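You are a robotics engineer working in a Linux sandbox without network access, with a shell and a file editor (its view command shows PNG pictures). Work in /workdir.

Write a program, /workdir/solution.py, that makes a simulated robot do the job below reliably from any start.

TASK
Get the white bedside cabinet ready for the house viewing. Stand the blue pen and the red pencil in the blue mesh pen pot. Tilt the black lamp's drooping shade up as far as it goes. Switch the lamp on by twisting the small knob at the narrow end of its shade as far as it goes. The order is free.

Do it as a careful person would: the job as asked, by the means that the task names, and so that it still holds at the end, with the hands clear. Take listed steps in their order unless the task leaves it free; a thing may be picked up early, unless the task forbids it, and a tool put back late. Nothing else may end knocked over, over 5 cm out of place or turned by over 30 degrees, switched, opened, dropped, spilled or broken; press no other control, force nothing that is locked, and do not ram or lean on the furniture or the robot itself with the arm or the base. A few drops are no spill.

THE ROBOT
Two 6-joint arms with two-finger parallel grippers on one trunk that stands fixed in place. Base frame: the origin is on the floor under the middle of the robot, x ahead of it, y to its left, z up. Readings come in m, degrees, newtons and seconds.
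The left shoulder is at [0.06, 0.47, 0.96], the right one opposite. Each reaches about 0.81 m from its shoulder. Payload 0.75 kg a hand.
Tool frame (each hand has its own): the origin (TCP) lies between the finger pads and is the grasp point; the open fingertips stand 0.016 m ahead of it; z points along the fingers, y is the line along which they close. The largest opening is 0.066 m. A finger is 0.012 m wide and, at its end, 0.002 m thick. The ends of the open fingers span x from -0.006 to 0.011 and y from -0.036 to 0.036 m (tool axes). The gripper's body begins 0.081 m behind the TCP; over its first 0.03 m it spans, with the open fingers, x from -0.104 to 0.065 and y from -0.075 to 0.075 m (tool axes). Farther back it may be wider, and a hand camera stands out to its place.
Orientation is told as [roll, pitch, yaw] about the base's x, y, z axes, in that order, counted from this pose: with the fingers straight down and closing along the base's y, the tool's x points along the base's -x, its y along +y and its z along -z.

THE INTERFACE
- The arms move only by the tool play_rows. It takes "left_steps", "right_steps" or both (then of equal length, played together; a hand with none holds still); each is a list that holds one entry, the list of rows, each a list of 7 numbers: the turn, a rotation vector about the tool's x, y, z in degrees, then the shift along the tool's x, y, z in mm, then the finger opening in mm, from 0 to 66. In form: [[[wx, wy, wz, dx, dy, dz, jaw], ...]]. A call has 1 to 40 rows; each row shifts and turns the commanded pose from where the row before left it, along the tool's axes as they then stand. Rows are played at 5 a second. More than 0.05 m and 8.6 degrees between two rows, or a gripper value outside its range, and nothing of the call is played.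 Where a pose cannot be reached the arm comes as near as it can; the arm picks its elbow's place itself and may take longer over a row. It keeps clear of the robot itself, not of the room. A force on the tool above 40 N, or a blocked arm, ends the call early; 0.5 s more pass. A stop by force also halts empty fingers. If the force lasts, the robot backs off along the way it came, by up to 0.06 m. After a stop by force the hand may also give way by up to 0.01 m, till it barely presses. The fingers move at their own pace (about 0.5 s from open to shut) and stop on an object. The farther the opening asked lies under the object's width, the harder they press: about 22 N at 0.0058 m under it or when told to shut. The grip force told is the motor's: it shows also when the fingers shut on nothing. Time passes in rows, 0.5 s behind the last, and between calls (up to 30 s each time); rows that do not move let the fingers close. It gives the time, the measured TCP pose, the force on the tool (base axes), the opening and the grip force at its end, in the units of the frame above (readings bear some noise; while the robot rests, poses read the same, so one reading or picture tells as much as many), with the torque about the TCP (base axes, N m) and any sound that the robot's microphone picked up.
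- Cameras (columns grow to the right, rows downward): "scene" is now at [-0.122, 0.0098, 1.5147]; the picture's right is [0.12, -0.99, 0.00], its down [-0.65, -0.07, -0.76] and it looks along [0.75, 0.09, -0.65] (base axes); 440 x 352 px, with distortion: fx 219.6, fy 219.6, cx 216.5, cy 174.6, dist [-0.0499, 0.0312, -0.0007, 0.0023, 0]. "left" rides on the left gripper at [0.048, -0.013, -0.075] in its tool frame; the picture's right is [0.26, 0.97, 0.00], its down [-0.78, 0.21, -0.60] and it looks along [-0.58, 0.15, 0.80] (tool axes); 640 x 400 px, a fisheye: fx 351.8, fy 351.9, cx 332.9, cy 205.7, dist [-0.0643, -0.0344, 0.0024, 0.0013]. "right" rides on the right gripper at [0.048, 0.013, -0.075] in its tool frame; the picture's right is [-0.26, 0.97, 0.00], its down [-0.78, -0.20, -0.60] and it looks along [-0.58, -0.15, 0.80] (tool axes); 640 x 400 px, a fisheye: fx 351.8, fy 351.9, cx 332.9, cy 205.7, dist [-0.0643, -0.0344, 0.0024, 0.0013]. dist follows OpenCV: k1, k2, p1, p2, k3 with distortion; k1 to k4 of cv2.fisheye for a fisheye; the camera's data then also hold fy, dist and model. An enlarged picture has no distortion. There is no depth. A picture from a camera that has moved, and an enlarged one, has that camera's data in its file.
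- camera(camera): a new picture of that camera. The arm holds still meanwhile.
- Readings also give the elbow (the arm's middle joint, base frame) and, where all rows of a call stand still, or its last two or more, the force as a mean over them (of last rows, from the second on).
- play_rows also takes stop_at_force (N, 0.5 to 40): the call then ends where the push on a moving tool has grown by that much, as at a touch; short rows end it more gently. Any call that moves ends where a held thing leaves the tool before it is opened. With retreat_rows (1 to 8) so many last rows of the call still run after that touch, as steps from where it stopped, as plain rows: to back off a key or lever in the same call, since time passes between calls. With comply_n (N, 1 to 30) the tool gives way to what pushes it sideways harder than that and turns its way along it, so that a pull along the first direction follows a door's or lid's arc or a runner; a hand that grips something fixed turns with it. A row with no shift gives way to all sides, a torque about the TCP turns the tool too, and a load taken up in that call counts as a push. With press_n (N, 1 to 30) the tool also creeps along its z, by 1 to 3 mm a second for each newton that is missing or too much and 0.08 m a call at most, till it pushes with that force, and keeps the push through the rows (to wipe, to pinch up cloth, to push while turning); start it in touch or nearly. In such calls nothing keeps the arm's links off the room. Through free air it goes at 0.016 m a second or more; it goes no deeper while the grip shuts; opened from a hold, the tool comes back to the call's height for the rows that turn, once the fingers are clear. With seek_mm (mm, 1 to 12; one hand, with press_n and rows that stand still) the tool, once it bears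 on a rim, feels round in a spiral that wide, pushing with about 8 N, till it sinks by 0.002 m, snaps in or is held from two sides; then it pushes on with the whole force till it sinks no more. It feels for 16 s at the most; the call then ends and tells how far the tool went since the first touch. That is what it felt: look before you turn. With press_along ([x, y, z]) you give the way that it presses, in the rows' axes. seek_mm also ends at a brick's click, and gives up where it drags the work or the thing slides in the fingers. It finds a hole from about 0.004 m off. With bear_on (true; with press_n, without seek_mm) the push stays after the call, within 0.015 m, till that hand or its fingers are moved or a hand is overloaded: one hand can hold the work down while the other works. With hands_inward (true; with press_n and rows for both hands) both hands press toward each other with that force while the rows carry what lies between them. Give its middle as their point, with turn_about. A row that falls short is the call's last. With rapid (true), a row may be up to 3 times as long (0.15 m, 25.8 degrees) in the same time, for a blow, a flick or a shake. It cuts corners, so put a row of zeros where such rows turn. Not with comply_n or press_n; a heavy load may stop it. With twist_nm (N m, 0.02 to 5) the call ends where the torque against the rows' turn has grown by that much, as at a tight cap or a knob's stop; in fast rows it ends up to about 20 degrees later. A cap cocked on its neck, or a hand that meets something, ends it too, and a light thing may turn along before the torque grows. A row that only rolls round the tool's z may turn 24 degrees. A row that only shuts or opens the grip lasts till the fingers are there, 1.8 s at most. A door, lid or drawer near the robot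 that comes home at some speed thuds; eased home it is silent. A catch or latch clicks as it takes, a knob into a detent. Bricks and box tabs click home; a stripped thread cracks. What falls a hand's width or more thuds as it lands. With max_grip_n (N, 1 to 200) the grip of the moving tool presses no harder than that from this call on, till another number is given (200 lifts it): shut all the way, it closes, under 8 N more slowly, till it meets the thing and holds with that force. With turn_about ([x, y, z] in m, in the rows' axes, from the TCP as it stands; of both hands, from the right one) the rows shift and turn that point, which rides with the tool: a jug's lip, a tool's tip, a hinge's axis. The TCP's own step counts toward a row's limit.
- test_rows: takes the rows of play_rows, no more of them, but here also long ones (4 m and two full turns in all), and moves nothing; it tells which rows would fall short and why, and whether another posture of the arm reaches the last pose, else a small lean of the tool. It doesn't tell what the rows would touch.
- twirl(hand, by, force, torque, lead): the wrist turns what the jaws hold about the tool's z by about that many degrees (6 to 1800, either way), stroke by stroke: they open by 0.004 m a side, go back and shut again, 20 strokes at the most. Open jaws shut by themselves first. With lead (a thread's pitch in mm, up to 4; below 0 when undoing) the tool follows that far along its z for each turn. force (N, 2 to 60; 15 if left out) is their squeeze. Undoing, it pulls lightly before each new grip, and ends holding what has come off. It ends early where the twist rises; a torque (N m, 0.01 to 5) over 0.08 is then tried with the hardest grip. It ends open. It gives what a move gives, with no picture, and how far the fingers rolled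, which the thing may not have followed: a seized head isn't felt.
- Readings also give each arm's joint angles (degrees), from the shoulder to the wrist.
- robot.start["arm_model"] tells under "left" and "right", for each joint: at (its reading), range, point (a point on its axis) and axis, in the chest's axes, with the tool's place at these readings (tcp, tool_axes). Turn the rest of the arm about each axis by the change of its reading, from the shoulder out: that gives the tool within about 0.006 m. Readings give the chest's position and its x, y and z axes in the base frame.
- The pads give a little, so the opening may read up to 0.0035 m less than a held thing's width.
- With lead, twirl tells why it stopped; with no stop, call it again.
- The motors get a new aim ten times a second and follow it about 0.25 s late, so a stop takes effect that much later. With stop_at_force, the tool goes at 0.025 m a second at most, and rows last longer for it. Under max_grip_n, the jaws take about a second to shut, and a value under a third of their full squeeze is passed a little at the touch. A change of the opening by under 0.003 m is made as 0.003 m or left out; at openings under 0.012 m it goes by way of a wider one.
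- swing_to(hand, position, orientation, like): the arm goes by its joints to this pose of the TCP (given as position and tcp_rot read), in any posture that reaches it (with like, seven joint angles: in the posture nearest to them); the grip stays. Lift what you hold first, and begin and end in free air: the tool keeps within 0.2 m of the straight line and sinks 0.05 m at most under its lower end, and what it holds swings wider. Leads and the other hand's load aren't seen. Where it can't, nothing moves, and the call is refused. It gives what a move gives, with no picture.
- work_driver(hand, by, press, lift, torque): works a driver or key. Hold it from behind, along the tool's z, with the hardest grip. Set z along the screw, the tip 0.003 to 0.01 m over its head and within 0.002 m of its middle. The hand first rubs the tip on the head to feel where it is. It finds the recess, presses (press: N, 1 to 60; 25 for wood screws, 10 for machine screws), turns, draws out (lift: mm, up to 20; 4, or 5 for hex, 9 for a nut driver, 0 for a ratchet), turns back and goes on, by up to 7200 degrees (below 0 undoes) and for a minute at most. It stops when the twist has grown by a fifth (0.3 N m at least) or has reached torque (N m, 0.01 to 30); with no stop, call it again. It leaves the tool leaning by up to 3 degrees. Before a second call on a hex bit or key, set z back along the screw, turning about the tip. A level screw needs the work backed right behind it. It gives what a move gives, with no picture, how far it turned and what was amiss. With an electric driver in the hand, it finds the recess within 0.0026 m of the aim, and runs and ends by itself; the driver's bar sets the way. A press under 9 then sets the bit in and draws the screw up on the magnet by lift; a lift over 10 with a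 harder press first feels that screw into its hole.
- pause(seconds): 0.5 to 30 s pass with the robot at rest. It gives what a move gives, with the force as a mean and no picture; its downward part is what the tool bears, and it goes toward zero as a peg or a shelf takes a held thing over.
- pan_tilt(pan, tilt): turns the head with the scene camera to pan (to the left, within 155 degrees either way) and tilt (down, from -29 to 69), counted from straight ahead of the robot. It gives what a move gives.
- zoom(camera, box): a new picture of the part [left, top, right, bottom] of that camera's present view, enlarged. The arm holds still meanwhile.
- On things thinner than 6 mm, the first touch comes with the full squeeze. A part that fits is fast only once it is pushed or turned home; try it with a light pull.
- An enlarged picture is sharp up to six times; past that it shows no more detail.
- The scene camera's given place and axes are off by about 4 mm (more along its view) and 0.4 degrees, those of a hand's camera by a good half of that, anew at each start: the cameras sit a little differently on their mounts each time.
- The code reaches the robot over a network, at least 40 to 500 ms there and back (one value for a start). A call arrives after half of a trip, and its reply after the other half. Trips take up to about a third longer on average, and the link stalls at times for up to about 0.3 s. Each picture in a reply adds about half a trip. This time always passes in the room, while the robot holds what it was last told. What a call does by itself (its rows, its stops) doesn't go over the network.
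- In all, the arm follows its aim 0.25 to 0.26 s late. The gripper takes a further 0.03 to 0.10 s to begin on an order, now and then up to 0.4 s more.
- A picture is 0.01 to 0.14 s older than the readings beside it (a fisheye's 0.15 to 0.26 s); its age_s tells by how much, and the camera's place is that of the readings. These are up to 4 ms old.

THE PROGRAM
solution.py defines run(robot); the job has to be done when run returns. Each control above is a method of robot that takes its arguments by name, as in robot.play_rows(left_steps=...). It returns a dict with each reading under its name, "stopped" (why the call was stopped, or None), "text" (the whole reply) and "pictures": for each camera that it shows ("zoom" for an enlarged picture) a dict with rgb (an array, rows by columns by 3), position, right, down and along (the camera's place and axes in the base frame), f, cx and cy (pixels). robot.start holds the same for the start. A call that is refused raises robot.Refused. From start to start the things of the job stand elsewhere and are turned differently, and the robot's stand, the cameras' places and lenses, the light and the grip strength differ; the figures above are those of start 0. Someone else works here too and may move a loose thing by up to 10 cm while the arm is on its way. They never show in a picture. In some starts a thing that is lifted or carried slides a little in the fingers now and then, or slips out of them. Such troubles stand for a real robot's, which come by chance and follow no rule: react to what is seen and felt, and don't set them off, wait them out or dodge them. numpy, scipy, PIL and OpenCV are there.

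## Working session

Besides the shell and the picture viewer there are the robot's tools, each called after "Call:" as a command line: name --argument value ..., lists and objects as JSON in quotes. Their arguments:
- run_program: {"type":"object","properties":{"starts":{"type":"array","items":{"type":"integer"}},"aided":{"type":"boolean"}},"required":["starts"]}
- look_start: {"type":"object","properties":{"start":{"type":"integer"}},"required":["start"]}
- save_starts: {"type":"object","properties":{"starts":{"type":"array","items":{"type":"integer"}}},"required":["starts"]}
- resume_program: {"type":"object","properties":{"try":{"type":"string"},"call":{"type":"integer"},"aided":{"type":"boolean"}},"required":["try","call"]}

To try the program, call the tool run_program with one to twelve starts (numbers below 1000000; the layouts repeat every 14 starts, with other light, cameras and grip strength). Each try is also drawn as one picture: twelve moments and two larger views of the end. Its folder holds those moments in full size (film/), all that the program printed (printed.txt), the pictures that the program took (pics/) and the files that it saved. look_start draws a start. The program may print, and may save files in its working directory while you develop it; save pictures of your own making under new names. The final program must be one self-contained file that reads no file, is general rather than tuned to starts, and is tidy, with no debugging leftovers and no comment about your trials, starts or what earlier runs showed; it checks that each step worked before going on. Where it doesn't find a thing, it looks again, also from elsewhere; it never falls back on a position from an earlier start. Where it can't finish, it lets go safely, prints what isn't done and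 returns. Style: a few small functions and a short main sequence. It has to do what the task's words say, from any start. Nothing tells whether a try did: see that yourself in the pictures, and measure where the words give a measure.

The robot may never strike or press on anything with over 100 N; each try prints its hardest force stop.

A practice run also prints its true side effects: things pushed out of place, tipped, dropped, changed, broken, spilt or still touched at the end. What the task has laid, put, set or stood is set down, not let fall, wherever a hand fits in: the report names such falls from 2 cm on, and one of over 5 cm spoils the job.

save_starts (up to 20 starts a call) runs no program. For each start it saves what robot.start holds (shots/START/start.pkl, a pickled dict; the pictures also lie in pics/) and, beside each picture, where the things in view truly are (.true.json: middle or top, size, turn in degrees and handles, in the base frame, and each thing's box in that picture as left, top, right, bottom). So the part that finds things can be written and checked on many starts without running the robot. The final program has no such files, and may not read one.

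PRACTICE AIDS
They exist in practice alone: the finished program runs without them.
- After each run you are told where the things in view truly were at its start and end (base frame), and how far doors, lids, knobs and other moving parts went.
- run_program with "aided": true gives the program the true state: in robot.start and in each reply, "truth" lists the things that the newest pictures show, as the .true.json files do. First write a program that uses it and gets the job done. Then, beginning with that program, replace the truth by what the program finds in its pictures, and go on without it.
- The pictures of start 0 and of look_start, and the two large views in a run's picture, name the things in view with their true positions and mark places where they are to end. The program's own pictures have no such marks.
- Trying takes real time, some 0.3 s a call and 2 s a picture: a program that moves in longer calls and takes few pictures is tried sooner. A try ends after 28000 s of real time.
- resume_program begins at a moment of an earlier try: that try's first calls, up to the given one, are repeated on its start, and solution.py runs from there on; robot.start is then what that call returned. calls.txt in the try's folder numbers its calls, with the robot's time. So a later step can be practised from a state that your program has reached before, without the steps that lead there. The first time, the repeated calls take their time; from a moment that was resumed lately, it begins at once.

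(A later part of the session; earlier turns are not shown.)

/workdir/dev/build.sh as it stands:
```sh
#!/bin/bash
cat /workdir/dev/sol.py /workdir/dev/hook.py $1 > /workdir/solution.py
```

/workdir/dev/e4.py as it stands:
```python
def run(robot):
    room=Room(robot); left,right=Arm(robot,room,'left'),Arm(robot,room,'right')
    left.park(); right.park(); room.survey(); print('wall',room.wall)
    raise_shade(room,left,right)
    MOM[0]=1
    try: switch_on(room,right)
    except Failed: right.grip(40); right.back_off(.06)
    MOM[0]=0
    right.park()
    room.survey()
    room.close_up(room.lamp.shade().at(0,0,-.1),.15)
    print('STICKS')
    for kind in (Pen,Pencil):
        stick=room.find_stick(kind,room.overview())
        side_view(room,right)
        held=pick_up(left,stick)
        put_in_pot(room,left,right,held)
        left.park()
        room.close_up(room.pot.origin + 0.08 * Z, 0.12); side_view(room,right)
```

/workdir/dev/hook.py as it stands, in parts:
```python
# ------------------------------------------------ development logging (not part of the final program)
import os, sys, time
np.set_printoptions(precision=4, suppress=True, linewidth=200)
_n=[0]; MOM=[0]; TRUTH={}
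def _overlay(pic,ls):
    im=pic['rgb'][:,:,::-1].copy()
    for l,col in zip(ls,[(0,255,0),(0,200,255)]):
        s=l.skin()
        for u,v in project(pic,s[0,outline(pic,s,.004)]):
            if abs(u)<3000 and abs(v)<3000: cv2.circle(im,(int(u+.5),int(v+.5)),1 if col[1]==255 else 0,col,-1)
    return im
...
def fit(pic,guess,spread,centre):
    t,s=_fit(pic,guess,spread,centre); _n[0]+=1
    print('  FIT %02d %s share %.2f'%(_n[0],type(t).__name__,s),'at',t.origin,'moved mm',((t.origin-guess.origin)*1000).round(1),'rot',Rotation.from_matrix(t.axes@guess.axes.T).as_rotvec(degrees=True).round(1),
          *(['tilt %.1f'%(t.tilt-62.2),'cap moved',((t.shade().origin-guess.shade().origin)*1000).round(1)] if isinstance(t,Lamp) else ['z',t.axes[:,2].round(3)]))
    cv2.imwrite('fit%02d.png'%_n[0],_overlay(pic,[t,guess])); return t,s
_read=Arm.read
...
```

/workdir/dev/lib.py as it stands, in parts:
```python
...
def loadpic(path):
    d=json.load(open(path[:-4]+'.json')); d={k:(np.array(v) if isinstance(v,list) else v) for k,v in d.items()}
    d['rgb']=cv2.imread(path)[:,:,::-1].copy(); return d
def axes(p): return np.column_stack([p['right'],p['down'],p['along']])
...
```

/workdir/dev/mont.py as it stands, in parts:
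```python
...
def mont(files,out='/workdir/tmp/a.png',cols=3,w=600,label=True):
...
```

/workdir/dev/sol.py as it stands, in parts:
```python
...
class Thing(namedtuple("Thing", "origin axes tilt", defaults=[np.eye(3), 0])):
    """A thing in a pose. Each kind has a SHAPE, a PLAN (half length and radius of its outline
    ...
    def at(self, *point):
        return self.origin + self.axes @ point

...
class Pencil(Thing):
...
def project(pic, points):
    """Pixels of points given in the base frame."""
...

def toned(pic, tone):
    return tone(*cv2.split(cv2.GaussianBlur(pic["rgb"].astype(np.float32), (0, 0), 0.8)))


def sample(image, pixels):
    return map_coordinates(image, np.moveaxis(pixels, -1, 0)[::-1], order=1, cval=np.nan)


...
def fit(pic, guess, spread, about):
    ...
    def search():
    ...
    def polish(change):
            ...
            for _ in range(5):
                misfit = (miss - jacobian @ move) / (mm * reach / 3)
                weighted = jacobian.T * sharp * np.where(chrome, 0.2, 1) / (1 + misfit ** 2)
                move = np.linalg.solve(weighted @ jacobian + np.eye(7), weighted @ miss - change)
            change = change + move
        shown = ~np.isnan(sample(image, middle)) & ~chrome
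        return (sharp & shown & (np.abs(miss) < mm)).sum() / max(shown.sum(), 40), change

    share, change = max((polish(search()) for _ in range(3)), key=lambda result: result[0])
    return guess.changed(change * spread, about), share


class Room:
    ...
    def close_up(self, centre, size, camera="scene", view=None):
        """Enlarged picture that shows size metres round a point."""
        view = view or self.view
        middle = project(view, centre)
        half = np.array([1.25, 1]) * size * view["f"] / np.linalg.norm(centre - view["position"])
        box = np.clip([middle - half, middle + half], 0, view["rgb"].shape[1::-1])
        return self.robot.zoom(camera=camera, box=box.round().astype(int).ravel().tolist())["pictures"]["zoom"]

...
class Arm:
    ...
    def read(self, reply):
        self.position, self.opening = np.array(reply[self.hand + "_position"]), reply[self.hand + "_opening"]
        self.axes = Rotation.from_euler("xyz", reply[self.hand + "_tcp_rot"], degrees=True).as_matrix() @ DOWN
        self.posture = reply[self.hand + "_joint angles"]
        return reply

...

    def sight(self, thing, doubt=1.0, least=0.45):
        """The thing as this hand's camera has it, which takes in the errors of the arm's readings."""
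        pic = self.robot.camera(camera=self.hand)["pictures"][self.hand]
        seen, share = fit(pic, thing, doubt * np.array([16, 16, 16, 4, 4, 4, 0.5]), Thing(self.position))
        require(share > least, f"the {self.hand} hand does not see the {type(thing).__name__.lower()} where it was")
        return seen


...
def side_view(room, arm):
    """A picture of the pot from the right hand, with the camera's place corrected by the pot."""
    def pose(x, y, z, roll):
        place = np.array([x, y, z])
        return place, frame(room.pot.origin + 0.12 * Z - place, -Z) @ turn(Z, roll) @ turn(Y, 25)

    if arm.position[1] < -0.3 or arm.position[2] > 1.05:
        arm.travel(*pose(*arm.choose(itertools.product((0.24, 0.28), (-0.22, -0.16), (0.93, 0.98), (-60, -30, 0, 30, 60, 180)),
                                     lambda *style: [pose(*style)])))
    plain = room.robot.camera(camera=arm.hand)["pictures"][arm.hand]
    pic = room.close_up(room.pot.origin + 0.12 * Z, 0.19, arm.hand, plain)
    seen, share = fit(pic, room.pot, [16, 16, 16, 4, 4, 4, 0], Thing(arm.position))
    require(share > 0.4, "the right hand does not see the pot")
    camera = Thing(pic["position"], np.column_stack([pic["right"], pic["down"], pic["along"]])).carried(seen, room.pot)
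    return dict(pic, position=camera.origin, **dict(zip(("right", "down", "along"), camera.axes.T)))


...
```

```bash
cd /workdir/dev; sed -n 286,365p sol.py; cat mont.py; ls ../runs/014_start5 ../runs/014_start5/pics; python3 mont.py 2 640 ../runs/014_start5/fit03.png ../runs/014_start5/fit04.png
```

```text
        image = self.from_above(pic, brightness)[:, 70:-70]
        drop = np.clip(np.nan_to_num(image[:-4] - image[4:]), -0.15, 0.15).mean(1)
        depth = round(DEPTH / 0.002)
        self.wall = self.GRID[np.argmax(drop[depth:] - drop[:-depth]) + depth + 2, 0, 0] + 0.02

    def find_lamp(self, pic):
        foot = self.spot(pic, Lamp)[1] - [0.012, 0, 0.004]
        pic = self.close_up(foot + [0, 0.04, 0.2], 0.23)
        guesses = [Lamp(foot, turn(Z, yaw), tilt) for yaw in (-90, -60, -120) for tilt in (40, 80)]
        for guess in [self.lamp] * (self.lamp is not None) + guesses:
            lamp, share = fit(pic, guess, [12, 12, 3, 0.3, 0.3, 15, 15], guess)
            if share > 0.7:
                self.lamp = lamp
                return
        raise Failed("the lamp was not found")

    def find_pot(self, pic):
        foot = self.spot(pic, Pot)[1] - 0.004 * Z
        pot, share = fit(self.close_up(foot + 0.05 * Z, 0.12), Pot(foot), [15, 15, 2, 0.3, 0.3, 0, 0], Thing(foot))
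        require(share > 0.4, "the pot was not found")
        self.pot = pot

    def find_stick(self, kind, pic):
        """The pen or the pencil as it lies on the cabinet, or None."""
        heights = np.linspace(0, Pot.HEIGHT, 8)[:, None, None, None] / (pic["position"][2] - TOP)
        sight_lines = self.GRID + heights * (pic["position"] - self.GRID)
        behind_pot = np.linalg.norm((sight_lines - self.pot.origin)[..., :2], axis=-1).min(0) < Pot.RADIUS + 0.008
        _, place, along = self.spot(pic, kind, behind_pot)
        stick, share = fit(pic, kind(place, frame(along, Z)), [1, 4, 8, 4, 0.3, 0, 0], Thing(place, frame(along, Z)))
        beyond = sample(toned(pic, brightness), project(pic, np.array([stick.at(0, 0, z) for z in (-0.058, 0.058)])))
        if beyond[0] < beyond[1]:                                   # the pen's black grip is next to its tip
            stick = kind(stick.origin, stick.axes @ DOWN)
        return stick if share > 0.45 else None

    def survey(self):
        pic = self.overview()
        self.find_wall(pic)
        self.find_lamp(pic)
        self.find_pot(pic)

    def obstacles(self, mover):
        """Points on the lamp, the pot and the other arm, to look up by nearness."""
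        points = [thing.skin()[0, ::7] for thing in (self.lamp, self.pot) if thing is not None]
        for arm in self.arms:
            if arm is not mover:
                centres, radii = arm.balls(arm.position[None], arm.axes[None])
                points += [centres[0] + radii[:, None] * way for way in (X, Y, Z, -X, -Y, -Z)]
        return cKDTree(np.vstack(points))


# ---------------------------------------------------------------- moving

class Arm:
    """Joints are counted as: turn of the shoulder, slope of the upper arm, bend of the elbow and
    three angles of the wrist. The wrist always stays bent the same way, so it never flips."""
    UPPER, FORE, HAND = 0.306, 0.3, 0.2
    EASY = np.array([(-140, -30, 45, -150, 30, -150), (140, 72, 135, 150, 110, 150)])
    LIMITS = np.array([(-170, -80, 22, -170, 12, -170), (170, 80, 155, 170, 122, 170)])
    BODY = np.array([(0, 55, -95, 24), (0, -55, -95, 24), (0, 0, -100, 32), (46, 0, -95, 26), (-50, 0, -110, 25),
                     (-88, 0, -115, 28), (0, 0, -150, 38)]) / 1000      # balls: centre and radius
    FINGER = np.array([(0, 3, 10, 6), (0, 6, -15, 10), (0, 10, -50, 17)]) / 1000

    def __init__(self, robot, room, hand):
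        self.robot, self.room, self.hand, self.side = robot, room, hand, 1 if hand == "left" else -1
        self.shoulder = np.array([0.06, 0.47 * self.side, 0.96])
        self.jaw, self.load = 66, np.empty((0, 4))
        self.read(robot.start)
        self.aim = self.position, self.axes
        room.arms.append(self)

    def read(self, reply):
        self.position, self.opening = np.array(reply[self.hand + "_position"]), reply[self.hand + "_opening"]
        self.axes = Rotation.from_euler("xyz", reply[self.hand + "_tcp_rot"], degrees=True).as_matrix() @ DOWN
        self.posture = reply[self.hand + "_joint angles"]
        return reply

    def joints(self, positions, axes):
        reach = positions - self.HAND * axes[:, :, 2] - self.shoulder
        cosine = ((reach ** 2).sum(1) - self.UPPER ** 2 - self.FORE ** 2) / (2 * self.UPPER * self.FORE)
        bend = np.arccos(np.clip(cosine, -1, 1))
import sys,cv2,numpy as np,glob
def mont(files,out='/workdir/tmp/a.png',cols=3,w=600,label=True):
    ims=[]
    for f in files:
        im=cv2.imread(f) if isinstance(f,str) else f
        s=w/im.shape[1]; im=cv2.resize(im,None,fx=s,fy=s,interpolation=cv2.INTER_AREA if s<1 else cv2.INTER_CUBIC)
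        if label and isinstance(f,str): cv2.putText(im,'/'.join(f.split('/')[-3:]).replace('/pics/',' ')[:-4],(4,14),0,0.45,(0,255,255),1)
        ims.append(im)
    rows=[]
    for i in range(0,len(ims),cols):
        r=ims[i:i+cols]; H=max(x.shape[0] for x in r)
        r=np.hstack([np.pad(x,((0,H-x.shape[0]),(0,0),(0,0))) for x in r])
        rows.append(r)
    W=max(r.shape[1] for r in rows)
    cv2.imwrite(out,np.vstack([np.pad(r,((0,0),(0,W-r.shape[1]),(0,0))) for r in rows]))
if __name__=='__main__':
    mont(sys.argv[3:],cols=int(sys.argv[1]),w=int(sys.argv[2]))
../runs/014_start5:
calls.txt
film
film.png
fit01.png
fit02.png
fit03.png
fit04.png
pics
printed.txt
solution.py

../runs/014_start5/pics:
000_left.json
000_left.png
000_right.json
000_right.png
000_scene.json
000_scene.png
007_zoom.json
007_zoom.png
008_zoom.json
008_zoom.png
009_zoom.json
009_zoom.png
016_right.json
016_right.png
023_right.json
023_right.png
```

View /workdir/tmp/a.png

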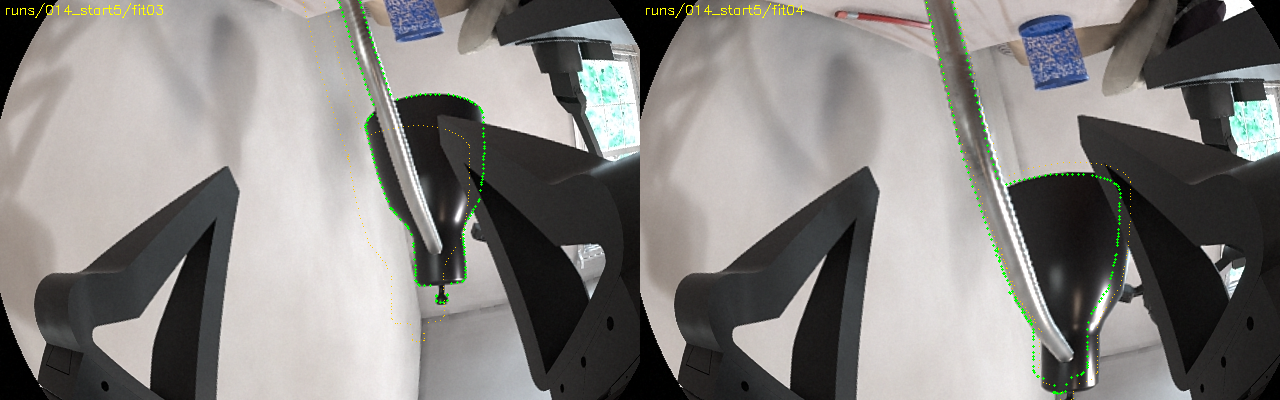

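```bash
cd /workdir/dev; cat > t10.py <<'EOF'
from lib import loadpic
from sol import *
from mont import mont
import glob,json
ims=[]
def handpose(pic,hand):
    s=1 if hand=='right' else -1
    C=np.column_stack([[-.26*s,.97,0],[-.78,-.205*s,-.6],[-.58,-.15*s,.8]]); U,_,V=np.linalg.svd(C); C=U@V
    A=np.column_stack([pic['right'],pic['down'],pic['along']])@C.T
    return Thing(pic['position']-A@[.048,.013*s,-.075],A)
for f,hand,j in [('../runs/014_start5/pics/023_right.png','right',.066),('../shots/3/pics/000_left.png','left',.066),('../shots/8/pics/000_right.png','right',.066),('../shots/11/pics/000_left.png','left',.066)]:
    pic=loadpic(f); h=handpose(pic,hand); im=pic['rgb'][:,:,::-1].copy()
    for side in (1,-1):
        P=np.array([h.at(x/1000,side*(j/2+y/1000),z/1000) for xs,ys,z in [((-8,12),(-2,5),18),((-14,16),(-2,26),-45),((-14,20),(-2,44),-45)] for x in xs for y in ys])
        px=project(pic,P)
        cv2.polylines(im,[cv2.convexHull(px.astype(np.int32))],True,(0,255,0))
        for u,v in px: cv2.circle(im,(int(u),int(v)),2,(0,0,255),-1)
    ims.append(im)
mont(ims,cols=2,w=640)
EOF
python3 t10.py; ls ../shots/3/pics; cat ../runs/014_start5/pics/023_right.json
```

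```text
000_left.json
000_left.png
000_left.true.json
000_right.json
000_right.png
000_right.true.json
000_scene.json
000_scene.png
000_scene.true.json
{"position": [0.4242, -0.2365, 0.8578], "right": [-0.9536, 0.2249, 0.2001], "down": [0.1648, -0.1662, 0.9722], "along": [0.2518, 0.9601, 0.1214], "f": 351.8, "cx": 332.9, "cy": 205.7, "fy": 351.9, "dist": [-0.0643, -0.0344, 0.0024, 0.0013], "model": "fisheye", "age_s": 0.218}
```

View /workdir/tmp/a.png

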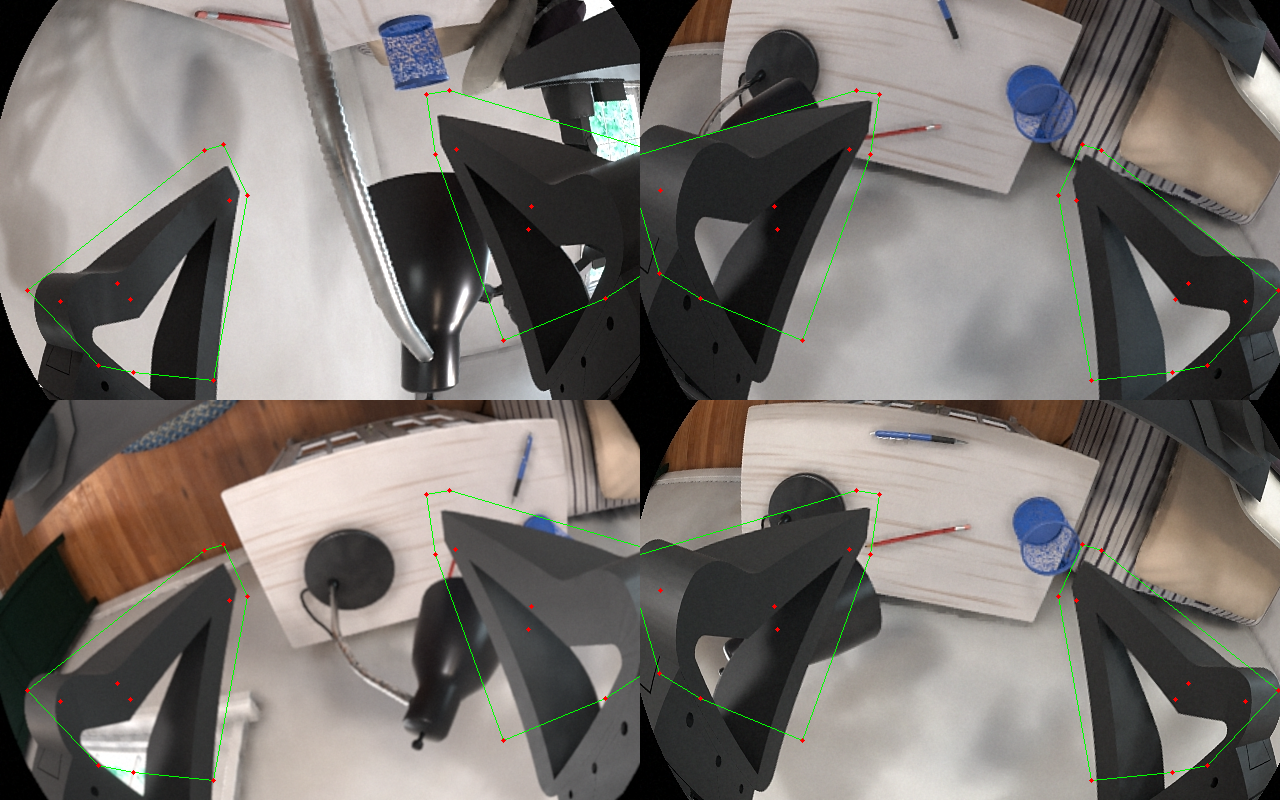

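```bash
cd /workdir/dev; python3 - <<'EOF'
s=open('sol.py').read()
s=s.replace('''def toned(pic, tone):
    return tone(*cv2.split(cv2.GaussianBlur(pic["rgb"].astype(np.float32), (0, 0), 0.8)))
''','''def toned(pic, tone):
    """The picture in one tone, with no value where the hand's own fingers are."""
    image = tone(*cv2.split(cv2.GaussianBlur(pic["rgb"].astype(np.float32), (0, 0), 0.8)))
    for corners in pic.get("fingers", []):
        cv2.fillConvexPoly(image, cv2.convexHull(project(pic, corners).astype(np.int32)), np.nan)
    return image
''')
s=s.replace('''    share, change = max((polish(search()) for _ in range(3)), key=lambda result: result[0])
''','''    share, change = max(map(polish, [np.zeros(7), search(), search(), search()]), key=lambda result: result[0])
''')
s=s.replace('''    FINGER = np.array([(0, 3, 10, 6), (0, 6, -15, 10), (0, 10, -50, 17)]) / 1000
''','''    FINGER = np.array([(0, 3, 10, 6), (0, 6, -15, 10), (0, 10, -50, 17)]) / 1000
    FINGER_HULL = np.array([*itertools.product((-7, 12), (-1.5, 5), [17.5]),
                            *itertools.product((-14, 20), (-1, 44), (-45, -65))]) / 1000
''')
s=s.replace('''    def sight(self, thing, doubt=1.0, least=0.45):
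        """The thing as this hand's camera has it, which takes in the errors of the arm's readings."""
        pic = self.robot.camera(camera=self.hand)["pictures"][self.hand]
''','''    def picture(self):
        hulls = [(self.FINGER_HULL + Y * self.opening / 2) * [1, side, 1] for side in (1, -1)]
        return dict(self.robot.camera(camera=self.hand)["pictures"][self.hand],
                    fingers=[self.position + hull @ self.axes.T for hull in hulls])

    def sight(self, thing, doubt=1.0, least=0.45):
        """The thing as this hand's camera has it, which takes in the errors of the arm's readings."""
        pic = self.picture()
''')
s=s.replace('''    plain = room.robot.camera(camera=arm.hand)["pictures"][arm.hand]
    pic = room.close_up(room.pot.origin + 0.12 * Z, 0.19, arm.hand, plain)
''','''    plain = arm.picture()
    pic = dict(room.close_up(room.pot.origin + 0.12 * Z, 0.19, arm.hand, plain), fingers=plain["fingers"])
''')
open('sol.py','w').write(s)
h=open('hook.py').read()
h=h.replace("import os, sys, time","import os, sys, time, pickle")
h=h.replace("    cv2.imwrite('fit%02d.png'%_n[0],_overlay(pic,[t,guess])); return t,s","    pickle.dump(dict(pic=pic,kind=type(guess).__name__,guess=tuple(guess),spread=spread,about=tuple(centre),result=tuple(t),share=s),open('fit%02d.pkl'%_n[0],'wb'))\n    cv2.imwrite('fit%02d.png'%_n[0],_overlay(pic,[t,guess])); return t,s")
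open('hook.py','w').write(h)
EOF
./build.sh e4.py
```

```text
(no output)
```

Call:
run_program --starts '[5]' --aided true

```text
start 5: the program crashed; ended at 263 s after 144 calls; force stops 0; side effects: pen is still touched; picture: runs/015_start5/film.png
truly, at the start (base frame, m): pen middle [0.34, 0.121, 0.725], turned 119.0 degrees; pen pot middle [0.408, 0.267, 0.769], turned 179.0 degrees; pencil middle [0.557, 0.085, 0.724], turned 108.0 degrees; lamp shade middle [0.447, -0.001, 0.986], turned to -28.0 degrees (shut -30.0, open 35.0); lamp switch middle [0.454, -0.053, 1.063], turned to -0.0 degrees (shut 0.0, open 90.0); desk lamp middle [0.46, -0.095, 0.871], turned -82.0 degrees
truly, at the end (base frame, m): pen middle [0.399, 0.262, 0.962], turned -115.0 degrees; pen pot middle [0.408, 0.267, 0.769], turned 179.0 degrees; pencil middle [0.557, 0.085, 0.724], turned 108.0 degrees; lamp shade middle [0.464, 0.003, 1.046], turned to 34.1 degrees (shut -30.0, open 35.0); lamp switch middle [0.47, -0.089, 1.036], turned to 90.0 degrees (shut 0.0, open 90.0); desk lamp middle [0.47, -0.092, 0.871], turned -86.0 degrees
truly, parts that move: lamp shade turns from -30 (shut) to 35 (open) degrees: -28 at the start, -28.4 to 35 on the way, 34.1 at the end; lamp switch turns from 0 (shut) to 90 (open) degrees: -0 at the start, -0 to 90 on the way, 90 at the end; tide pools book cover turns from 0 (shut) to 180 (open) degrees: -0 at the start, -0 to -0 on the way, -0 at the end; cabinet left door turns from 0 (shut) to 105 (open) degrees: 0 at the start, 0 to 0 on the way, 0 at the end; cabinet right door turns from 0 (shut) to 105 (open) degrees: 0 at the start, 0 to 0 on the way, 0 at the end
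4  0. ] [ 0.1  0.1 -0. ] F [-0.1, 0.5, 6.9] o 0.0085 q [50, 31, 116, 4, 19, -12]  
247.2 l move:439<pick_up:624 [0.322  0.1507 0.7622] lag [ 4.2 -5.2 18.2] [-1.7 -1.5  0.1] F [7.6, -7.9, -11.4] o 0.0085 q [50, 28, 116, 3, 25, -11]  
     T pen [0.338, 0.127, 0.747] None 119.0 6
  CHOOSE (-90, 0) cost 4.9 gaps [0.065 0.037 0.014] joints [[0, 23, 108, -79, 81, -50], [0, 29, 110, -81, 80, -42], [0, 49, 109, -84, 77, -23]]
255.2 l travel:461<put_in_pot:678 [0.4065 0.2757 0.9814] lag [-1.4  0.7 13.8] [-0.8 -1.8  0.2] F [14.8, -1.0, -6.3] o 0.0085 q [0, 14, 119, 79, 80, 50]  
     T pen [0.4, 0.261, 0.949] None -84.0 86
256.4 l move:439<travel:462 [0.4062 0.2759 0.9816] lag [-1.1  0.5 13.6] [-0.7 -1.9  0.1] F [14.9, -1.7, -5.1] o 0.0085 q [0, 14, 119, 79, 80, 50]  
     T pen [0.399, 0.261, 0.949] None -83.0 86
257.8 l move:439<travel:462 [0.4054 0.2769 0.9945] lag [-1.4  0.1 14.4] [-0.7 -2.   0.2] F [12.9, -1.3, -5.7] o 0.0085 q [0, 12, 119, 79, 81, 50]  
     T pen [0.4, 0.262, 0.962] None -114.0 87
  FIT 17 Pot share 0.94 at [0.4052 0.263  0.7197] moved mm [-0.8 -1.  -0.3] rot [-0.2 -0.   0. ] z [-0.     0.004  1.   ]
     T pen [0.399, 0.262, 0.962] None -114.0 87
  FIT 18 Pen share 0.93 at [0.4284 0.2739 0.9053] moved mm [ 23.2  10.6 -21.9] rot [ 4.  -5.1  1.1] z [-0.086 -0.071  0.994]
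     T pen [0.399, 0.262, 0.962] None -115.0 87
  FIT 19 Pot share 0.88 at [0.4226 0.2526 0.6865] moved mm [ 17.5 -10.4 -33.1] rot [-3.7 -2.6 -0.3] z [-0.045  0.069  0.997]
  FIT 20 Pen share 0.00 at [0.4284 0.2739 0.9053] moved mm [0. 0. 0.] rot [0. 0. 0.] z [-0.086 -0.071  0.994]
  FAILED: the right hand does not see it in the left
Traceback (most recent call last):
  File "solution.py", line 755, in run
    put_in_pot(room,left,right,held)
    ~~~~~~~~~~^^^^^^^^^^^^^^^^^^^^^^
  File "solution.py", line 679, in put_in_pot
    held = locate_held(room, left, right, held, 1)
  File "solution.py", line 669, in locate_held
    require(share > 0.3, "the right hand does not see it in the left")
    ~~~~~~~^^^^^^^^^^^^^^^^^^^^^^^^^^^^^^^^^^^^^^^^^^^^^^^^^^^^^^^^^^^
  File "solution.py", line 738, in require
    _req(c,why)
    ~~~~^^^^^^^
  File "solution.py", line 29, in require
    raise Failed(complaint)
<run_path>.Failed: the right hand does not see it in the left
```

```bash
cd /workdir/runs/015_start5; cut -c1-200 printed.txt | sed -n '30,175p' | grep -v "T pen\b.*xx"
```

```text
 42.2 r move:439<hold_stem:523 [ 0.4505 -0.1195  0.8541] lag [ 3.2 -3.6 -3.7] [-0.3 -0.3 -0. ] F [-11.7, -4.8, 5.4] o 0.066 q [26, 33, 107, 95, 47, -136]  
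 43.8 r grip:466<hold_stem:524 [ 0.4502 -0.1201  0.8534] lag [ 3.5 -3.  -3. ] [-0.1  0.5 -0.7] F [-13.2, -4.4, 5.9] o 0.0088 q [26, 33, 107, 95, 48, -137]  
     T lamp shade [0.447, -0.003, 0.986] -28.0 None None
     T lamp switch [0.455, -0.054, 1.063] 0.0 None None
     T desk lamp [0.462, -0.096, 0.871] None -81.0 0
 47.0 r press_down:470<hold_stem:526 [ 0.4519 -0.1181  0.8524] lag [ 1.8 -5.  -2. ] [-1.2  1.2 -1. ] F [-12.2, -9.1, 13.3] o 0.0085 q [26, 34, 106, 96, 48, -139]  
     T lamp shade [0.448, -0.002, 0.986] -28.1 None None
     T lamp switch [0.456, -0.053, 1.063] 0.0 None None
     T desk lamp [0.463, -0.095, 0.871] None -80.0 0
 48.1 l grip:466<push_shade_up:530 [0.2595 0.4222 1.1282] lag [ 0.5 -2.2  1.8] [ 0.4 -0.2 -0.1] F [3.1, -1.5, -0.4] o 0.066 q [13, -27, 103, 0, 104, 13]  
  CHOOSE (-10, 10) cost 25.4 gaps [ 0.042  0.003 -0.001] joints [[-80, 62, 65, 96, 75, -155], [-69, 71, 49, 100, 64, -149], [-66, 43, 79, 94, 63, -117]]
 56.1 l travel:461<push_shade_up:534 [ 0.3491 -0.0481  0.9061] lag [ 0.1 -1.1 -2. ] [-0.1  0.1 -0.6] F [-3.8, 13.8, 4.9] o 0.066 q [80, 51, 76, -95, 75, 155]  
     T lamp shade [0.448, -0.002, 0.986] -28.2 None None
     T lamp switch [0.457, -0.053, 1.063] 0.0 None None
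     T desk lamp [0.464, -0.095, 0.871] None -80.0 0
 57.3 l move:439<travel:462 [ 0.3491 -0.0488  0.9049] lag [ 0.1 -0.4 -0.8] [-0.2  0.1 -0.4] F [-3.7, 17.0, 6.8] o 0.066 q [80, 51, 76, -96, 75, 155]  
  FIT 05 Lamp share 0.98 at [ 0.4515 -0.0999  0.7149] moved mm [-10.2  -1.4   1.1] rot [-2.5  3.1  0.4] tilt -27.5 cap moved [ 7.6 12.9 -1.7]
 61.3 l grip:466<push_shade_up:536 [ 0.3496 -0.0501  0.9052] lag [-0.4  0.9 -1.1] [ 0.1  0.1 -0.2] F [-2.4, 12.4, 5.1] o 0.0 q [80, 51, 76, -96, 75, 155]  
     T lamp shade [0.448, -0.001, 0.986] -28.3 None None
     T lamp switch [0.457, -0.052, 1.063] 0.0 None None
     T desk lamp [0.465, -0.095, 0.871] None -80.0 0
 63.1 l move:439<push_shade_up:537 [ 0.3783 -0.0369  0.8909] lag [-0.4 -0.4 19.2] [-2. -0. -0.] F [4.2, -20.8, -9.9] o 0.0 q [76, 50, 78, -96, 70, 157]  
     T desk lamp [0.465, -0.094, 0.871] None -80.0 0
 64.5 l move:439<push_shade_up:537 [ 0.3788 -0.0381  0.9102] lag [-1.3  0.3 19.1] [-1.9  0.1 -0.1] F [4.9, -20.5, -9.6] o 0.0 q [76, 48, 78, -95, 70, 157]  
     T lamp shade [0.449, -0.001, 0.986] -28.3 None None
 67.3 l move:439<push_shade_up:538 [ 0.454  -0.0442  0.9009] lag [ 2.8 -0.6 -1.5] [ 0.1  0.1 -0.2] F [-10.4, 20.5, 5.7] o 0.0 q [68, 54, 67, -98, 63, 152]  
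     T lamp shade [0.449, -0.001, 0.986] -28.4 None None
     T lamp switch [0.458, -0.052, 1.063] 0.0 None None
 74.1 l push_shade_up:539<raise_shade:548 [0.4489 0.0524 0.9536] lag [-0.2 -0.3 27.8] [-1.7 -1.4 -0.4] F [5.6, -10.8, -12.2] o 0.0 q [65, 33, 92, -91, 60, 119]  
     T lamp shade [0.461, 0.003, 1.039] 22.9 None None
     T lamp switch [0.471, -0.089, 1.045] 0.0 None None
     T desk lamp [0.47, -0.094, 0.873] None -84.0 1
 75.4 l move:439<push_shade_up:540 [0.4486 0.0548 0.9605] lag [ 0.3 -1.  27.5] [-2.  -1.5 -0.2] F [4.0, -7.0, -12.3] o 0.0 q [65, 32, 92, -90, 60, 115]  
     T lamp shade [0.461, 0.001, 1.042] 26.4 None None
     T lamp switch [0.471, -0.091, 1.043] 0.0 None None
 77.0 l move:439<push_shade_up:540 [0.4492 0.0551 0.9802] lag [-0.  -2.2 33.8] [-2.8 -2.3 -0.4] F [-0.8, 2.5, -16.4] o 0.0 q [64, 30, 92, -90, 60, 114]  
     T lamp shade [0.463, -0.003, 1.051] 35.0 None None
     T lamp switch [0.472, -0.094, 1.037] 0.0 None None
     T desk lamp [0.471, -0.094, 0.873] None -85.0 1
 78.1 l move:439<push_shade_up:540 [0.4492 0.0536 0.9831] lag [-0.3 -2.  30.9] [-2.2 -2.5 -0.6] F [1.3, -0.3, -12.5] o 0.0 q [65, 30, 92, -90, 60, 116]  
     T lamp shade [0.464, -0.004, 1.051] 35.0 None None
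     T lamp switch [0.472, -0.095, 1.037] 0.0 None None
 79.3 l move:439<push_shade_up:540 [0.4488 0.0526 0.9845] lag [-0.2 -0.8 29.5] [-1.8 -2.4 -0.6] F [4.5, -6.1, -13.0] o 0.0 q [65, 30, 92, -91, 60, 116]  
     T lamp shade [0.465, -0.004, 1.051] 35.0 None None
     T desk lamp [0.472, -0.094, 0.873] None -85.0 1
 80.5 l move:439<push_shade_up:540 [0.4487 0.0516 0.9858] lag [-0.   1.5 28.2] [-1.4 -2.  -0.3] F [6.1, -14.5, -10.7] o 0.0 q [65, 30, 92, -91, 60, 116]  
     T lamp shade [0.466, -0.004, 1.051] 35.0 None None
     T lamp switch [0.473, -0.095, 1.037] 0.0 None None
 81.6 l move:439<push_shade_up:540 [0.4486 0.0519 0.9861] lag [ 0.3  3.4 27.9] [-1.9 -1.6  0. ] F [4.7, -8.4, -13.5] o 0.0 q [65, 30, 92, -91, 60, 115]  
     T desk lamp [0.472, -0.094, 0.873] None -86.0 1
 83.8 l move:439<push_shade_up:541 [0.4472 0.0533 0.9639] lag [-0.6  0.7 -7.4] [0.7 0.4 0.1] F [1.7, -3.9, 5.7] o 0.0 q [65, 32, 93, -94, 60, 123]  
     T lamp shade [0.465, 0.003, 1.047] 35.0 None None
     T lamp switch [0.471, -0.089, 1.035] 0.0 None None
     T desk lamp [0.471, -0.092, 0.871] None -86.0 0
 87.2 l move:439<push_shade_up:542 [0.3427 0.0563 0.9713] lag [-2.7  0.7 12.4] [-1.6  0.   0.3] F [4.9, -17.0, -6.4] o 0.0 q [78, 25, 103, -87, 70, 123]  
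     T lamp shade [0.465, 0.003, 1.047] 34.9 None None
 88.5 r relax:476<raise_shade:549 [ 0.4561 -0.1155  0.8513] lag [-4.2 -2.6  1.1] [-0.8  0.   0.6] F [14.5, 11.0, 0.1] o 0.0082 q [26, 35, 106, 98, 49, -139]  
     T lamp shade [0.465, 0.002, 1.047] 34.9 None None
     T lamp switch [0.471, -0.089, 1.036] 0.0 None None
     T desk lamp [0.471, -0.093, 0.871] None -87.0 0
 90.4 r grip:466<raise_shade:550 [ 0.4502 -0.1184  0.8451] lag [1.7 0.3 7.3] [ 0.5 -0.6 -0.3] F [5.4, 2.0, 0.0] o 0.066 q [26, 35, 106, 96, 48, -139]  
     T lamp shade [0.466, 0.002, 1.047] 34.9 None None
     T lamp switch [0.471, -0.09, 1.036] 0.0 None None
 93.2 r move:439<back_off:480 [ 0.4384 -0.1983  0.8685] lag [ 1.9  0.9 18.6] [ 0.7 -1.9  0.3] F [12.8, 5.7, -10.8] o 0.066 q [15, 27, 116, 87, 54, -137]  
 94.5 r move:439<back_off:480 [ 0.4379 -0.1982  0.8844] lag [ 4.3  1.7 21.3] [ 1.  -2.6 -0. ] F [5.0, 3.0, -9.5] o 0.066 q [15, 24, 116, 86, 55, -136]  
100.5 l travel:461<park:485 [0.263  0.4201 1.1271] lag [-3.  -0.1  2.9] [ 0.  -0.5 -0.2] F [6.3, -2.8, -0.1] o 0.0 q [14, -26, 103, 0, 104, 14]  
101.6 l move:439<travel:462 [0.2623 0.4204 1.1276] lag [-2.3 -0.4  2.4] [ 0.3 -0.3 -0.1] F [8.1, -3.0, 3.2] o 0.0 q [13, -27, 103, 0, 104, 14]  
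  FIT 06 Lamp share 0.96 at [ 0.4737 -0.0967  0.7122] moved mm [12.   1.9 -1.6] rot [ 0.2  0.2 -5.6] tilt 34.2 cap moved [14.6  0.9 -1.1]
105.6 r grip:466<switch_on:566 [ 0.4384 -0.1977  0.8876] lag [ 3.8  1.2 18.1] [ 1.  -2.1  0. ] F [7.9, 3.1, -7.6] o 0.066 q [15, 24, 116, 86, 55, -136]   M [0.05, 0.01, -0.04]
108.8 r travel:461<switch_on:567 [ 0.4284 -0.1625  0.9632] lag [2.3 1.3 6.9] [ 1.  -0.5 -0.1] F [-11.6, -3.0, 6.0] o 0.066 q [16, 32, 111, 104, 86, -97]   M [-0.42, -0.03, -0.13]
110.0 r move:439<travel:462 [ 0.4288 -0.1623  0.9637] lag [1.9 1.1 6.4] [ 0.8 -0.5 -0.1] F [-11.9, -3.2, 6.2] o 0.066 q [16, 32, 110, 104, 86, -97]   M [-0.45, -0.03, -0.16]
111.2 r move:439<travel:462 [ 0.4306 -0.1606  0.9678] lag [2.  0.5 8.7] [ 0.9 -1.1 -0.2] F [-10.7, -3.1, 3.6] o 0.066 q [16, 32, 110, 105, 86, -97]   M [-0.5, -0.06, -0.2]
  FIT 07 Lamp share 0.82 at [ 0.4543 -0.098   0.7002] moved mm [-19.3  -1.3 -12. ] rot [-4.6 -0.8  2.3] tilt 34.0 cap moved [-24.9  24.4 -14.1]
115.3 r move:439<switch_on:569 [ 0.4268 -0.1148  0.9656] lag [ 2.   2.6 18.6] [ 0.9 -2.3  0.1] F [-5.2, -2.9, -5.3] o 0.066 q [22, 32, 105, 104, 79, -91]   M [0.36, 0.04, 0.2]
116.7 r move:439<switch_on:569 [ 0.4297 -0.1112  0.9784] lag [ 1.2  1.5 24.4] [ 1.5 -3.   0. ] F [-1.8, -1.0, -9.6] o 0.066 q [22, 31, 104, 103, 78, -90]   M [0.3, 0.04, 0.1]
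117.9 r move:439<switch_on:569 [ 0.4299 -0.1112  0.9816] lag [ 0.1  0.5 27. ] [ 2.  -3.2 -0.1] F [-1.8, -1.3, -9.4] o 0.066 q [22, 31, 104, 103, 78, -90]   M [-0.43, -0.02, -0.25]
119.2 r move:439<switch_on:569 [ 0.4299 -0.1114  0.9867] lag [-1.  -0.4 23.5] [ 1.9 -2.6 -0.3] F [9.0, 4.5, -7.1] o 0.066 q [22, 30, 104, 104, 79, -91]   M [-0.44, -0.02, -0.24]
120.4 r move:439<switch_on:569 [ 0.4295 -0.1119  0.9864] lag [-1.7 -0.7 21.3] [ 1.4 -2.1 -0.1] F [15.3, 5.9, -8.4] o 0.066 q [22, 30, 104, 104, 79, -91]   M [-0.13, -0.02, 0.06]
121.6 r move:439<switch_on:569 [ 0.4286 -0.1121  0.9858] lag [-1.4 -0.9 19.7] [ 1.  -2.1  0. ] F [15.3, 6.5, -7.8] o 0.066 q [22, 30, 104, 104, 79, -91]   M [0.03, 0.02, -0.12]
  FIT 08 Lamp share 0.85 at [ 0.4599 -0.1008  0.7046] moved mm [ 5.6 -2.8  4.4] rot [ 0.2 -0.6 -0.7] tilt 34.0 cap moved [ 2.5 -3.6  4.4]
125.6 r move:439<switch_on:571 [ 0.4554 -0.1017  1.0096] lag [2.7 2.3 7.5] [ 0.4 -0.8 -0.3] F [-14.6, -7.6, 2.8] o 0.066 q [22, 31, 96, 102, 76, -83]   M [0.33, 0.02, 0.24]
126.8 r move:439<switch_on:571 [ 0.4588 -0.0998  1.0128] lag [ 2.   2.8 11.8] [ 0.8 -1.2 -0.3] F [-13.2, -7.2, 1.2] o 0.066 q [22, 31, 95, 102, 76, -83]   M [0.09, -0.05, 0.26]
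128.1 r move:439<switch_on:571 [ 0.4593 -0.0981  1.0139] lag [ 0.8  1.5 14.9] [ 1.  -1.4 -0. ] F [-5.1, -2.8, -0.3] o 0.066 q [23, 31, 95, 103, 76, -83]   M [0.05, 0.03, 0.22]
129.4 r move:439<switch_on:571 [ 0.4594 -0.098   1.0143] lag [-0.5  0.1 17.7] [ 1.2 -1.9  0.3] F [3.5, 1.9, -3.2] o 0.066 q [23, 31, 95, 103, 76, -83]   M [-0.01, 0.01, -0.15]
130.6 r move:439<switch_on:571 [ 0.4583 -0.0991  1.0156] lag [-0.7 -0.1 19.2] [ 1.1 -2.   0.1] F [1.0, 2.9, -3.7] o 0.066 q [23, 31, 95, 103, 76, -83]   M [-0.2, 0.06, -0.41]
131.9 r move:439<switch_on:571 [ 0.4583 -0.0991  1.0159] lag [-0.9 -0.4 20.4] [ 0.9 -2.  -0.1] F [2.0, 1.3, -4.2] o 0.066 q [23, 31, 95, 102, 76, -83]   M [-0.03, -0.01, -0.26]
  FIT 09 Lamp share 0.88 at [ 0.4638 -0.1021  0.7055] moved mm [ 3.9 -1.3  0.9] rot [ 0.4 -0.4 -0.9] tilt 34.0 cap moved [ 2.2 -3.2  1.1]
135.3 r grip:466<switch_on:573 [ 0.4579 -0.0991  1.0163] lag [-0.5 -0.4 20. ] [ 1.  -2.1 -0.1] F [4.1, 1.9, -3.7] o 0.0241 q [23, 31, 95, 102, 76, -83]   M [0.1, 0.01, -0.07]
136.9 r move:439<switch_on:575 [ 0.4575 -0.0892  1.0149] lag [1.4 1.6 3.6] [ 0.4 -0.3 -0.2] F [0.7, -1.8, 4.6] o 0.0241 q [24, 31, 95, 104, 75, -84]   M [0.16, -0.02, 0.41]
138.3 r move:439<switch_on:575 [ 0.4579 -0.0873  1.015 ] lag [2.4 1.3 7.1] [ 0.6 -0.9 -0.1] F [-13.7, -7.8, 4.0] o 0.0241 q [24, 31, 95, 104, 74, -84]   M [0.16, 0.05, 0.13]
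139.5 r move:439<switch_on:575 [ 0.4586 -0.0867  1.0161] lag [2.7 0.5 9.5] [ 0.8 -1.  -0.2] F [-15.5, -6.1, 3.0] o 0.0241 q [24, 31, 95, 104, 74, -84]   M [-0.22, 0.03, -0.23]
140.7 r move:439<switch_on:575 [ 0.4588 -0.0866  1.0164] lag [ 2.9 -0.5 11.6] [ 1.  -1.1 -0.3] F [-14.0, -5.2, 1.9] o 0.0241 q [24, 31, 95, 104, 74, -84]   M [-0.1, 0.02, -0.24]
141.9 r move:439<switch_on:575 [ 0.4601 -0.0874  1.0166] lag [ 1.7 -0.7 13.5] [ 1.1 -1.3 -0.2] F [0.1, -0.5, -0.2] o 0.0241 q [24, 31, 94, 104, 74, -84]   M [0.05, 0.0, 0.29]
143.1 r move:439<switch_on:575 [ 0.4602 -0.0875  1.0167] lag [ 0.4 -0.8 15.3] [ 1.2 -1.3 -0.2] F [-2.3, 0.6, -0.9] o 0.0241 q [24, 31, 94, 104, 74, -84]   M [-0.1, 0.06, -0.27]
145.1 r grip:466<switch_on:576 [ 0.4593 -0.087   1.0198] lag [ 1.3 -1.3 12.2] [ 0.7 -1.2 -0.2] F [5.4, 2.3, -0.1] o 0.0105 q [24, 31, 94, 104, 75, -84]   M [0.25, 0.06, 0.11]
     T lamp shade [0.467, 0.003, 1.047] 35.0 None None
     T lamp switch [0.472, -0.089, 1.036] 3.0 None None
     T desk lamp [0.472, -0.093, 0.872] None -87.0 0
147.4 r switch_on:580 [ 0.459  -0.087   1.0202] lag [ 1.6 -1.3 11.8] [ 0.6 -1.6 -0.4] F [-10.0, -3.2, 0.6] o 0.0105 q [24, 31, 95, 104, 75, -104]   M [-0.1, 0.1, -0.38]
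     T lamp shade [0.468, 0.003, 1.047] 35.0 None None
     T lamp switch [0.473, -0.089, 1.036] 22.6 None None
149.0 r switch_on:580 [ 0.4587 -0.087   1.0206] lag [ 1.9 -1.3 11.4] [ 0.6 -1.6 -0.3] F [-3.1, -2.1, 2.0] o 0.0105 q [24, 31, 94, 104, 75, -124]   M [0.09, 0.08, -0.19]
     T lamp switch [0.474, -0.089, 1.036] 42.8 None None
     T desk lamp [0.472, -0.092, 0.872] None -87.0 1
150.6 r switch_on:580 [ 0.4585 -0.087   1.0207] lag [ 2.1 -1.3 11.3] [ 0.6 -1.2 -0.5] F [1.4, 1.4, 1.3] o 0.0105 q [24, 31, 94, 104, 75, -144]  click M [0.0, 0.03, 0.01]
     T lamp shade [0.469, 0.003, 1.048] 35.0 None None
     T lamp switch [0.474, -0.088, 1.036] 63.2 None None
     T desk lamp [0.473, -0.092, 0.872] None -87.0 1
152.0 r grip:466<switch_on:581 [ 0.4595 -0.0877  1.0203] lag [ 1.1 -0.6 11.7] [ 0.7 -1.1 -0.3] F [1.2, 0.1, 0.0] o 0.0245 q [24, 31, 94, 104, 75, -144]   M [0.31, 0.03, 0.26]
     T lamp shade [0.465, 0.003, 1.047] 34.6 None None
     T lamp switch [0.471, -0.089, 1.036] 63.4 None None
     T desk lamp [0.471, -0.093, 0.871] None -87.0 0
154.9 r move:439<switch_on:575 [ 0.4593 -0.0879  1.0153] lag [-0.4  0.3  3.2] [ 0.3 -0.  -0. ] F [0.2, 0.7, 4.9] o 0.0245 q [24, 31, 95, 104, 74, -84]   M [-0.15, 0.04, -0.36]
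156.1 r move:439<switch_on:575 [ 0.4591 -0.0879  1.0151] lag [-0.6  0.6  6.6] [ 0.7 -0.3 -0.1] F [3.6, 2.6, 3.9] o 0.0245 q [24, 31, 95, 104, 74, -84]   M [-0.38, -0.03, -0.26]
157.4 r move:439<switch_on:575 [ 0.4591 -0.088   1.0152] lag [-0.8  1.1  9.9] [ 0.9 -0.7 -0.1] F [2.0, 0.6, 1.6] o 0.0245 q [24, 31, 95, 104, 74, -84]   M [-0.2, -0.04, -0.21]
158.6 r move:439<switch_on:575 [ 0.459  -0.088   1.0152] lag [-0.8  1.5 13.2] [ 1.1 -1.2 -0.1] F [2.4, 1.2, -1.4] o 0.0245 q [24, 31, 95, 104, 74, -84]   M [-0.16, -0.02, -0.09]
159.8 r move:439<switch_on:575 [ 0.459  -0.0871  1.0162] lag [-0.9  1.  15.5] [ 1.1 -1.6 -0. ] F [2.8, 0.3, -0.8] o 0.0245 q [24, 31, 95, 104, 74, -84]   M [-0.25, -0.01, -0.15]
161.0 r move:439<switch_on:575 [ 0.4589 -0.087   1.0163] lag [-0.9  0.4 17.7] [ 1.  -1.6  0. ] F [6.9, 2.6, -3.2] o 0.0245 q [24, 31, 95, 104, 74, -84]   M [0.06, -0.06, 0.03]
163.0 r grip:466<switch_on:576 [ 0.4577 -0.0865  1.0192] lag [ 0.3 -0.1 14.8] [ 0.8 -1.6 -0.1] F [3.7, 2.1, -0.6] o 0.0105 q [24, 31, 95, 105, 75, -84]   M [-0.13, 0.05, -0.36]
     T lamp shade [0.466, 0.004, 1.047] 34.8 None None
     T lamp switch [0.472, -0.088, 1.036] 65.0 None None
     T desk lamp [0.472, -0.092, 0.872] None -86.0 0
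165.3 r switch_on:580 [ 0.4574 -0.0865  1.0194] lag [ 0.6 -0.1 14.6] [ 0.8 -2.  -0.2] F [-1.8, -0.5, 0.5] o 0.0105 q [24, 31, 95, 104, 75, -104]   M [0.11, 0.12, -0.07]
     T lamp switch [0.472, -0.088, 1.036] 84.5 None None
167.0 r switch_on:580 [ 0.4569 -0.0866  1.0189] lag [ 1.1  0.  15.1] [ 1.  -2.  -0.5] F [-3.5, -3.3, -0.6] o 0.0105 q [24, 31, 95, 104, 75, -123]   M [0.21, 0.09, 0.14]
     T lamp switch [0.472, -0.088, 1.036] 90.0 None None
168.6 r switch_on:580 [ 0.4567 -0.0864  1.019 ] lag [ 1.3 -0.2 15. ] [ 1.  -1.9 -0.4] F [-5.4, -2.7, -0.9] o 0.0105 q [24, 31, 95, 104, 75, -144]   M [0.32, 0.15, 0.21]
170.1 r grip:466<switch_on:581 [ 0.4572 -0.0863  1.019 ] lag [ 0.8 -0.3 15. ] [ 1.  -1.2 -0.2] F [1.5, -1.1, -0.7] o 0.0245 q [24, 31, 95, 104, 74, -144]   M [0.19, -0.01, 0.43]
     T lamp shade [0.465, 0.002, 1.047] 34.7 None None
     T lamp switch [0.471, -0.09, 1.036] 90.0 None None
     T desk lamp [0.471, -0.093, 0.871] None -86.0 0
172.9 r move:439<switch_on:575 [ 0.4574 -0.0864  1.0149] lag [ 1.5 -1.2  3.6] [ 0.3  0.2 -0.1] F [2.2, 0.5, 4.4] o 0.0245 q [24, 31, 95, 104, 74, -84]   M [0.13, -0.01, 0.14]
174.1 r move:439<switch_on:575 [ 0.4582 -0.0883  1.014 ] lag [ 2.2 -0.5  8.1] [ 0.7 -0.6 -0.2] F [-15.9, -4.2, 2.6] o 0.0245 q [24, 31, 95, 104, 74, -83]   M [-0.16, 0.01, -0.41]
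175.2 r move:439<switch_on:575 [ 0.4589 -0.0882  1.0147] lag [ 2.2  0.2 11.9] [ 1.2 -1.3 -0.2] F [-13.0, -4.9, 1.4] o 0.0245 q [24, 31, 95, 104, 74, -83]   M [-0.16, 0.02, -0.3]
176.4 r move:439<switch_on:575 [ 0.4595 -0.088   1.0173] lag [ 1.7  0.6 13.1] [ 1.4 -1.3 -0.2] F [-13.0, -4.9, 0.1] o 0.0245 q [24, 31, 94, 104, 74, -84]   M [-0.21, -0.02, -0.14]
178.2 r grip:466<switch_on:576 [ 0.4592 -0.087   1.0208] lag [ 2.  -0.4  9.6] [ 0.5 -1.1 -0.3] F [-3.7, -3.5, 0.6] o 0.0105 q [24, 31, 94, 105, 75, -84]   M [0.3, -0.01, 0.42]
     T lamp shade [0.466, 0.003, 1.047] 34.8 None None
     T lamp switch [0.472, -0.089, 1.036] 90.0 None None
     T desk lamp [0.471, -0.092, 0.872] None -86.0 0
180.6 r switch_on:580 [ 0.4594 -0.0869  1.0218] lag [ 1.8 -0.5  8.6] [ 0.3 -1.7 -0.4] F [-4.7, -1.5, 1.8] o 0.0105 q [24, 31, 94, 105, 75, -104]   M [-0.01, 0.13, -0.22]
     T lamp shade [0.467, 0.003, 1.047] 34.9 None None
     T lamp switch [0.473, -0.088, 1.036] 90.0 None None
     T desk lamp [0.472, -0.092, 0.872] None -86.0 0
182.2 r switch_on:580 [ 0.4589 -0.0864  1.0209] lag [ 2.3 -1.   9.5] [ 0.6 -1.6 -0.4] F [-6.4, -3.1, 1.4] o 0.0105 q [24, 31, 94, 105, 75, -124]   M [0.16, 0.13, -0.05]
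     T lamp shade [0.468, 0.004, 1.047] 34.9 None None
     T lamp switch [0.474, -0.088, 1.036] 90.0 None None
```

```bash
cd /workdir/runs/015_start5; ls pics/*.png | tr '\n' ' '; python3 ../../dev/mont.py 3 520 fit04.png fit1[3-9].png fit20.png
```

```text
pics/000_left.png pics/000_right.png pics/000_scene.png pics/007_zoom.png pics/008_zoom.png pics/009_zoom.png pics/015_right.png pics/024_right.png pics/036_left.png pics/063_zoom.png pics/064_zoom.png pics/070_right.png pics/079_right.png pics/087_right.png pics/098_zoom.png pics/112_zoom.png pics/123_zoom.png pics/135_zoom.png pics/136_zoom.png pics/137_zoom.png pics/138_zoom.png pics/139_zoom.png pics/143_right.png pics/144_zoom.png pics/149_left.png pics/151_left.png pics/155_left.png pics/162_left.png pics/165_left.png pics/171_zoom.png pics/172_zoom.png pics/173_zoom.png pics/174_right.png pics/175_zoom.png 
```

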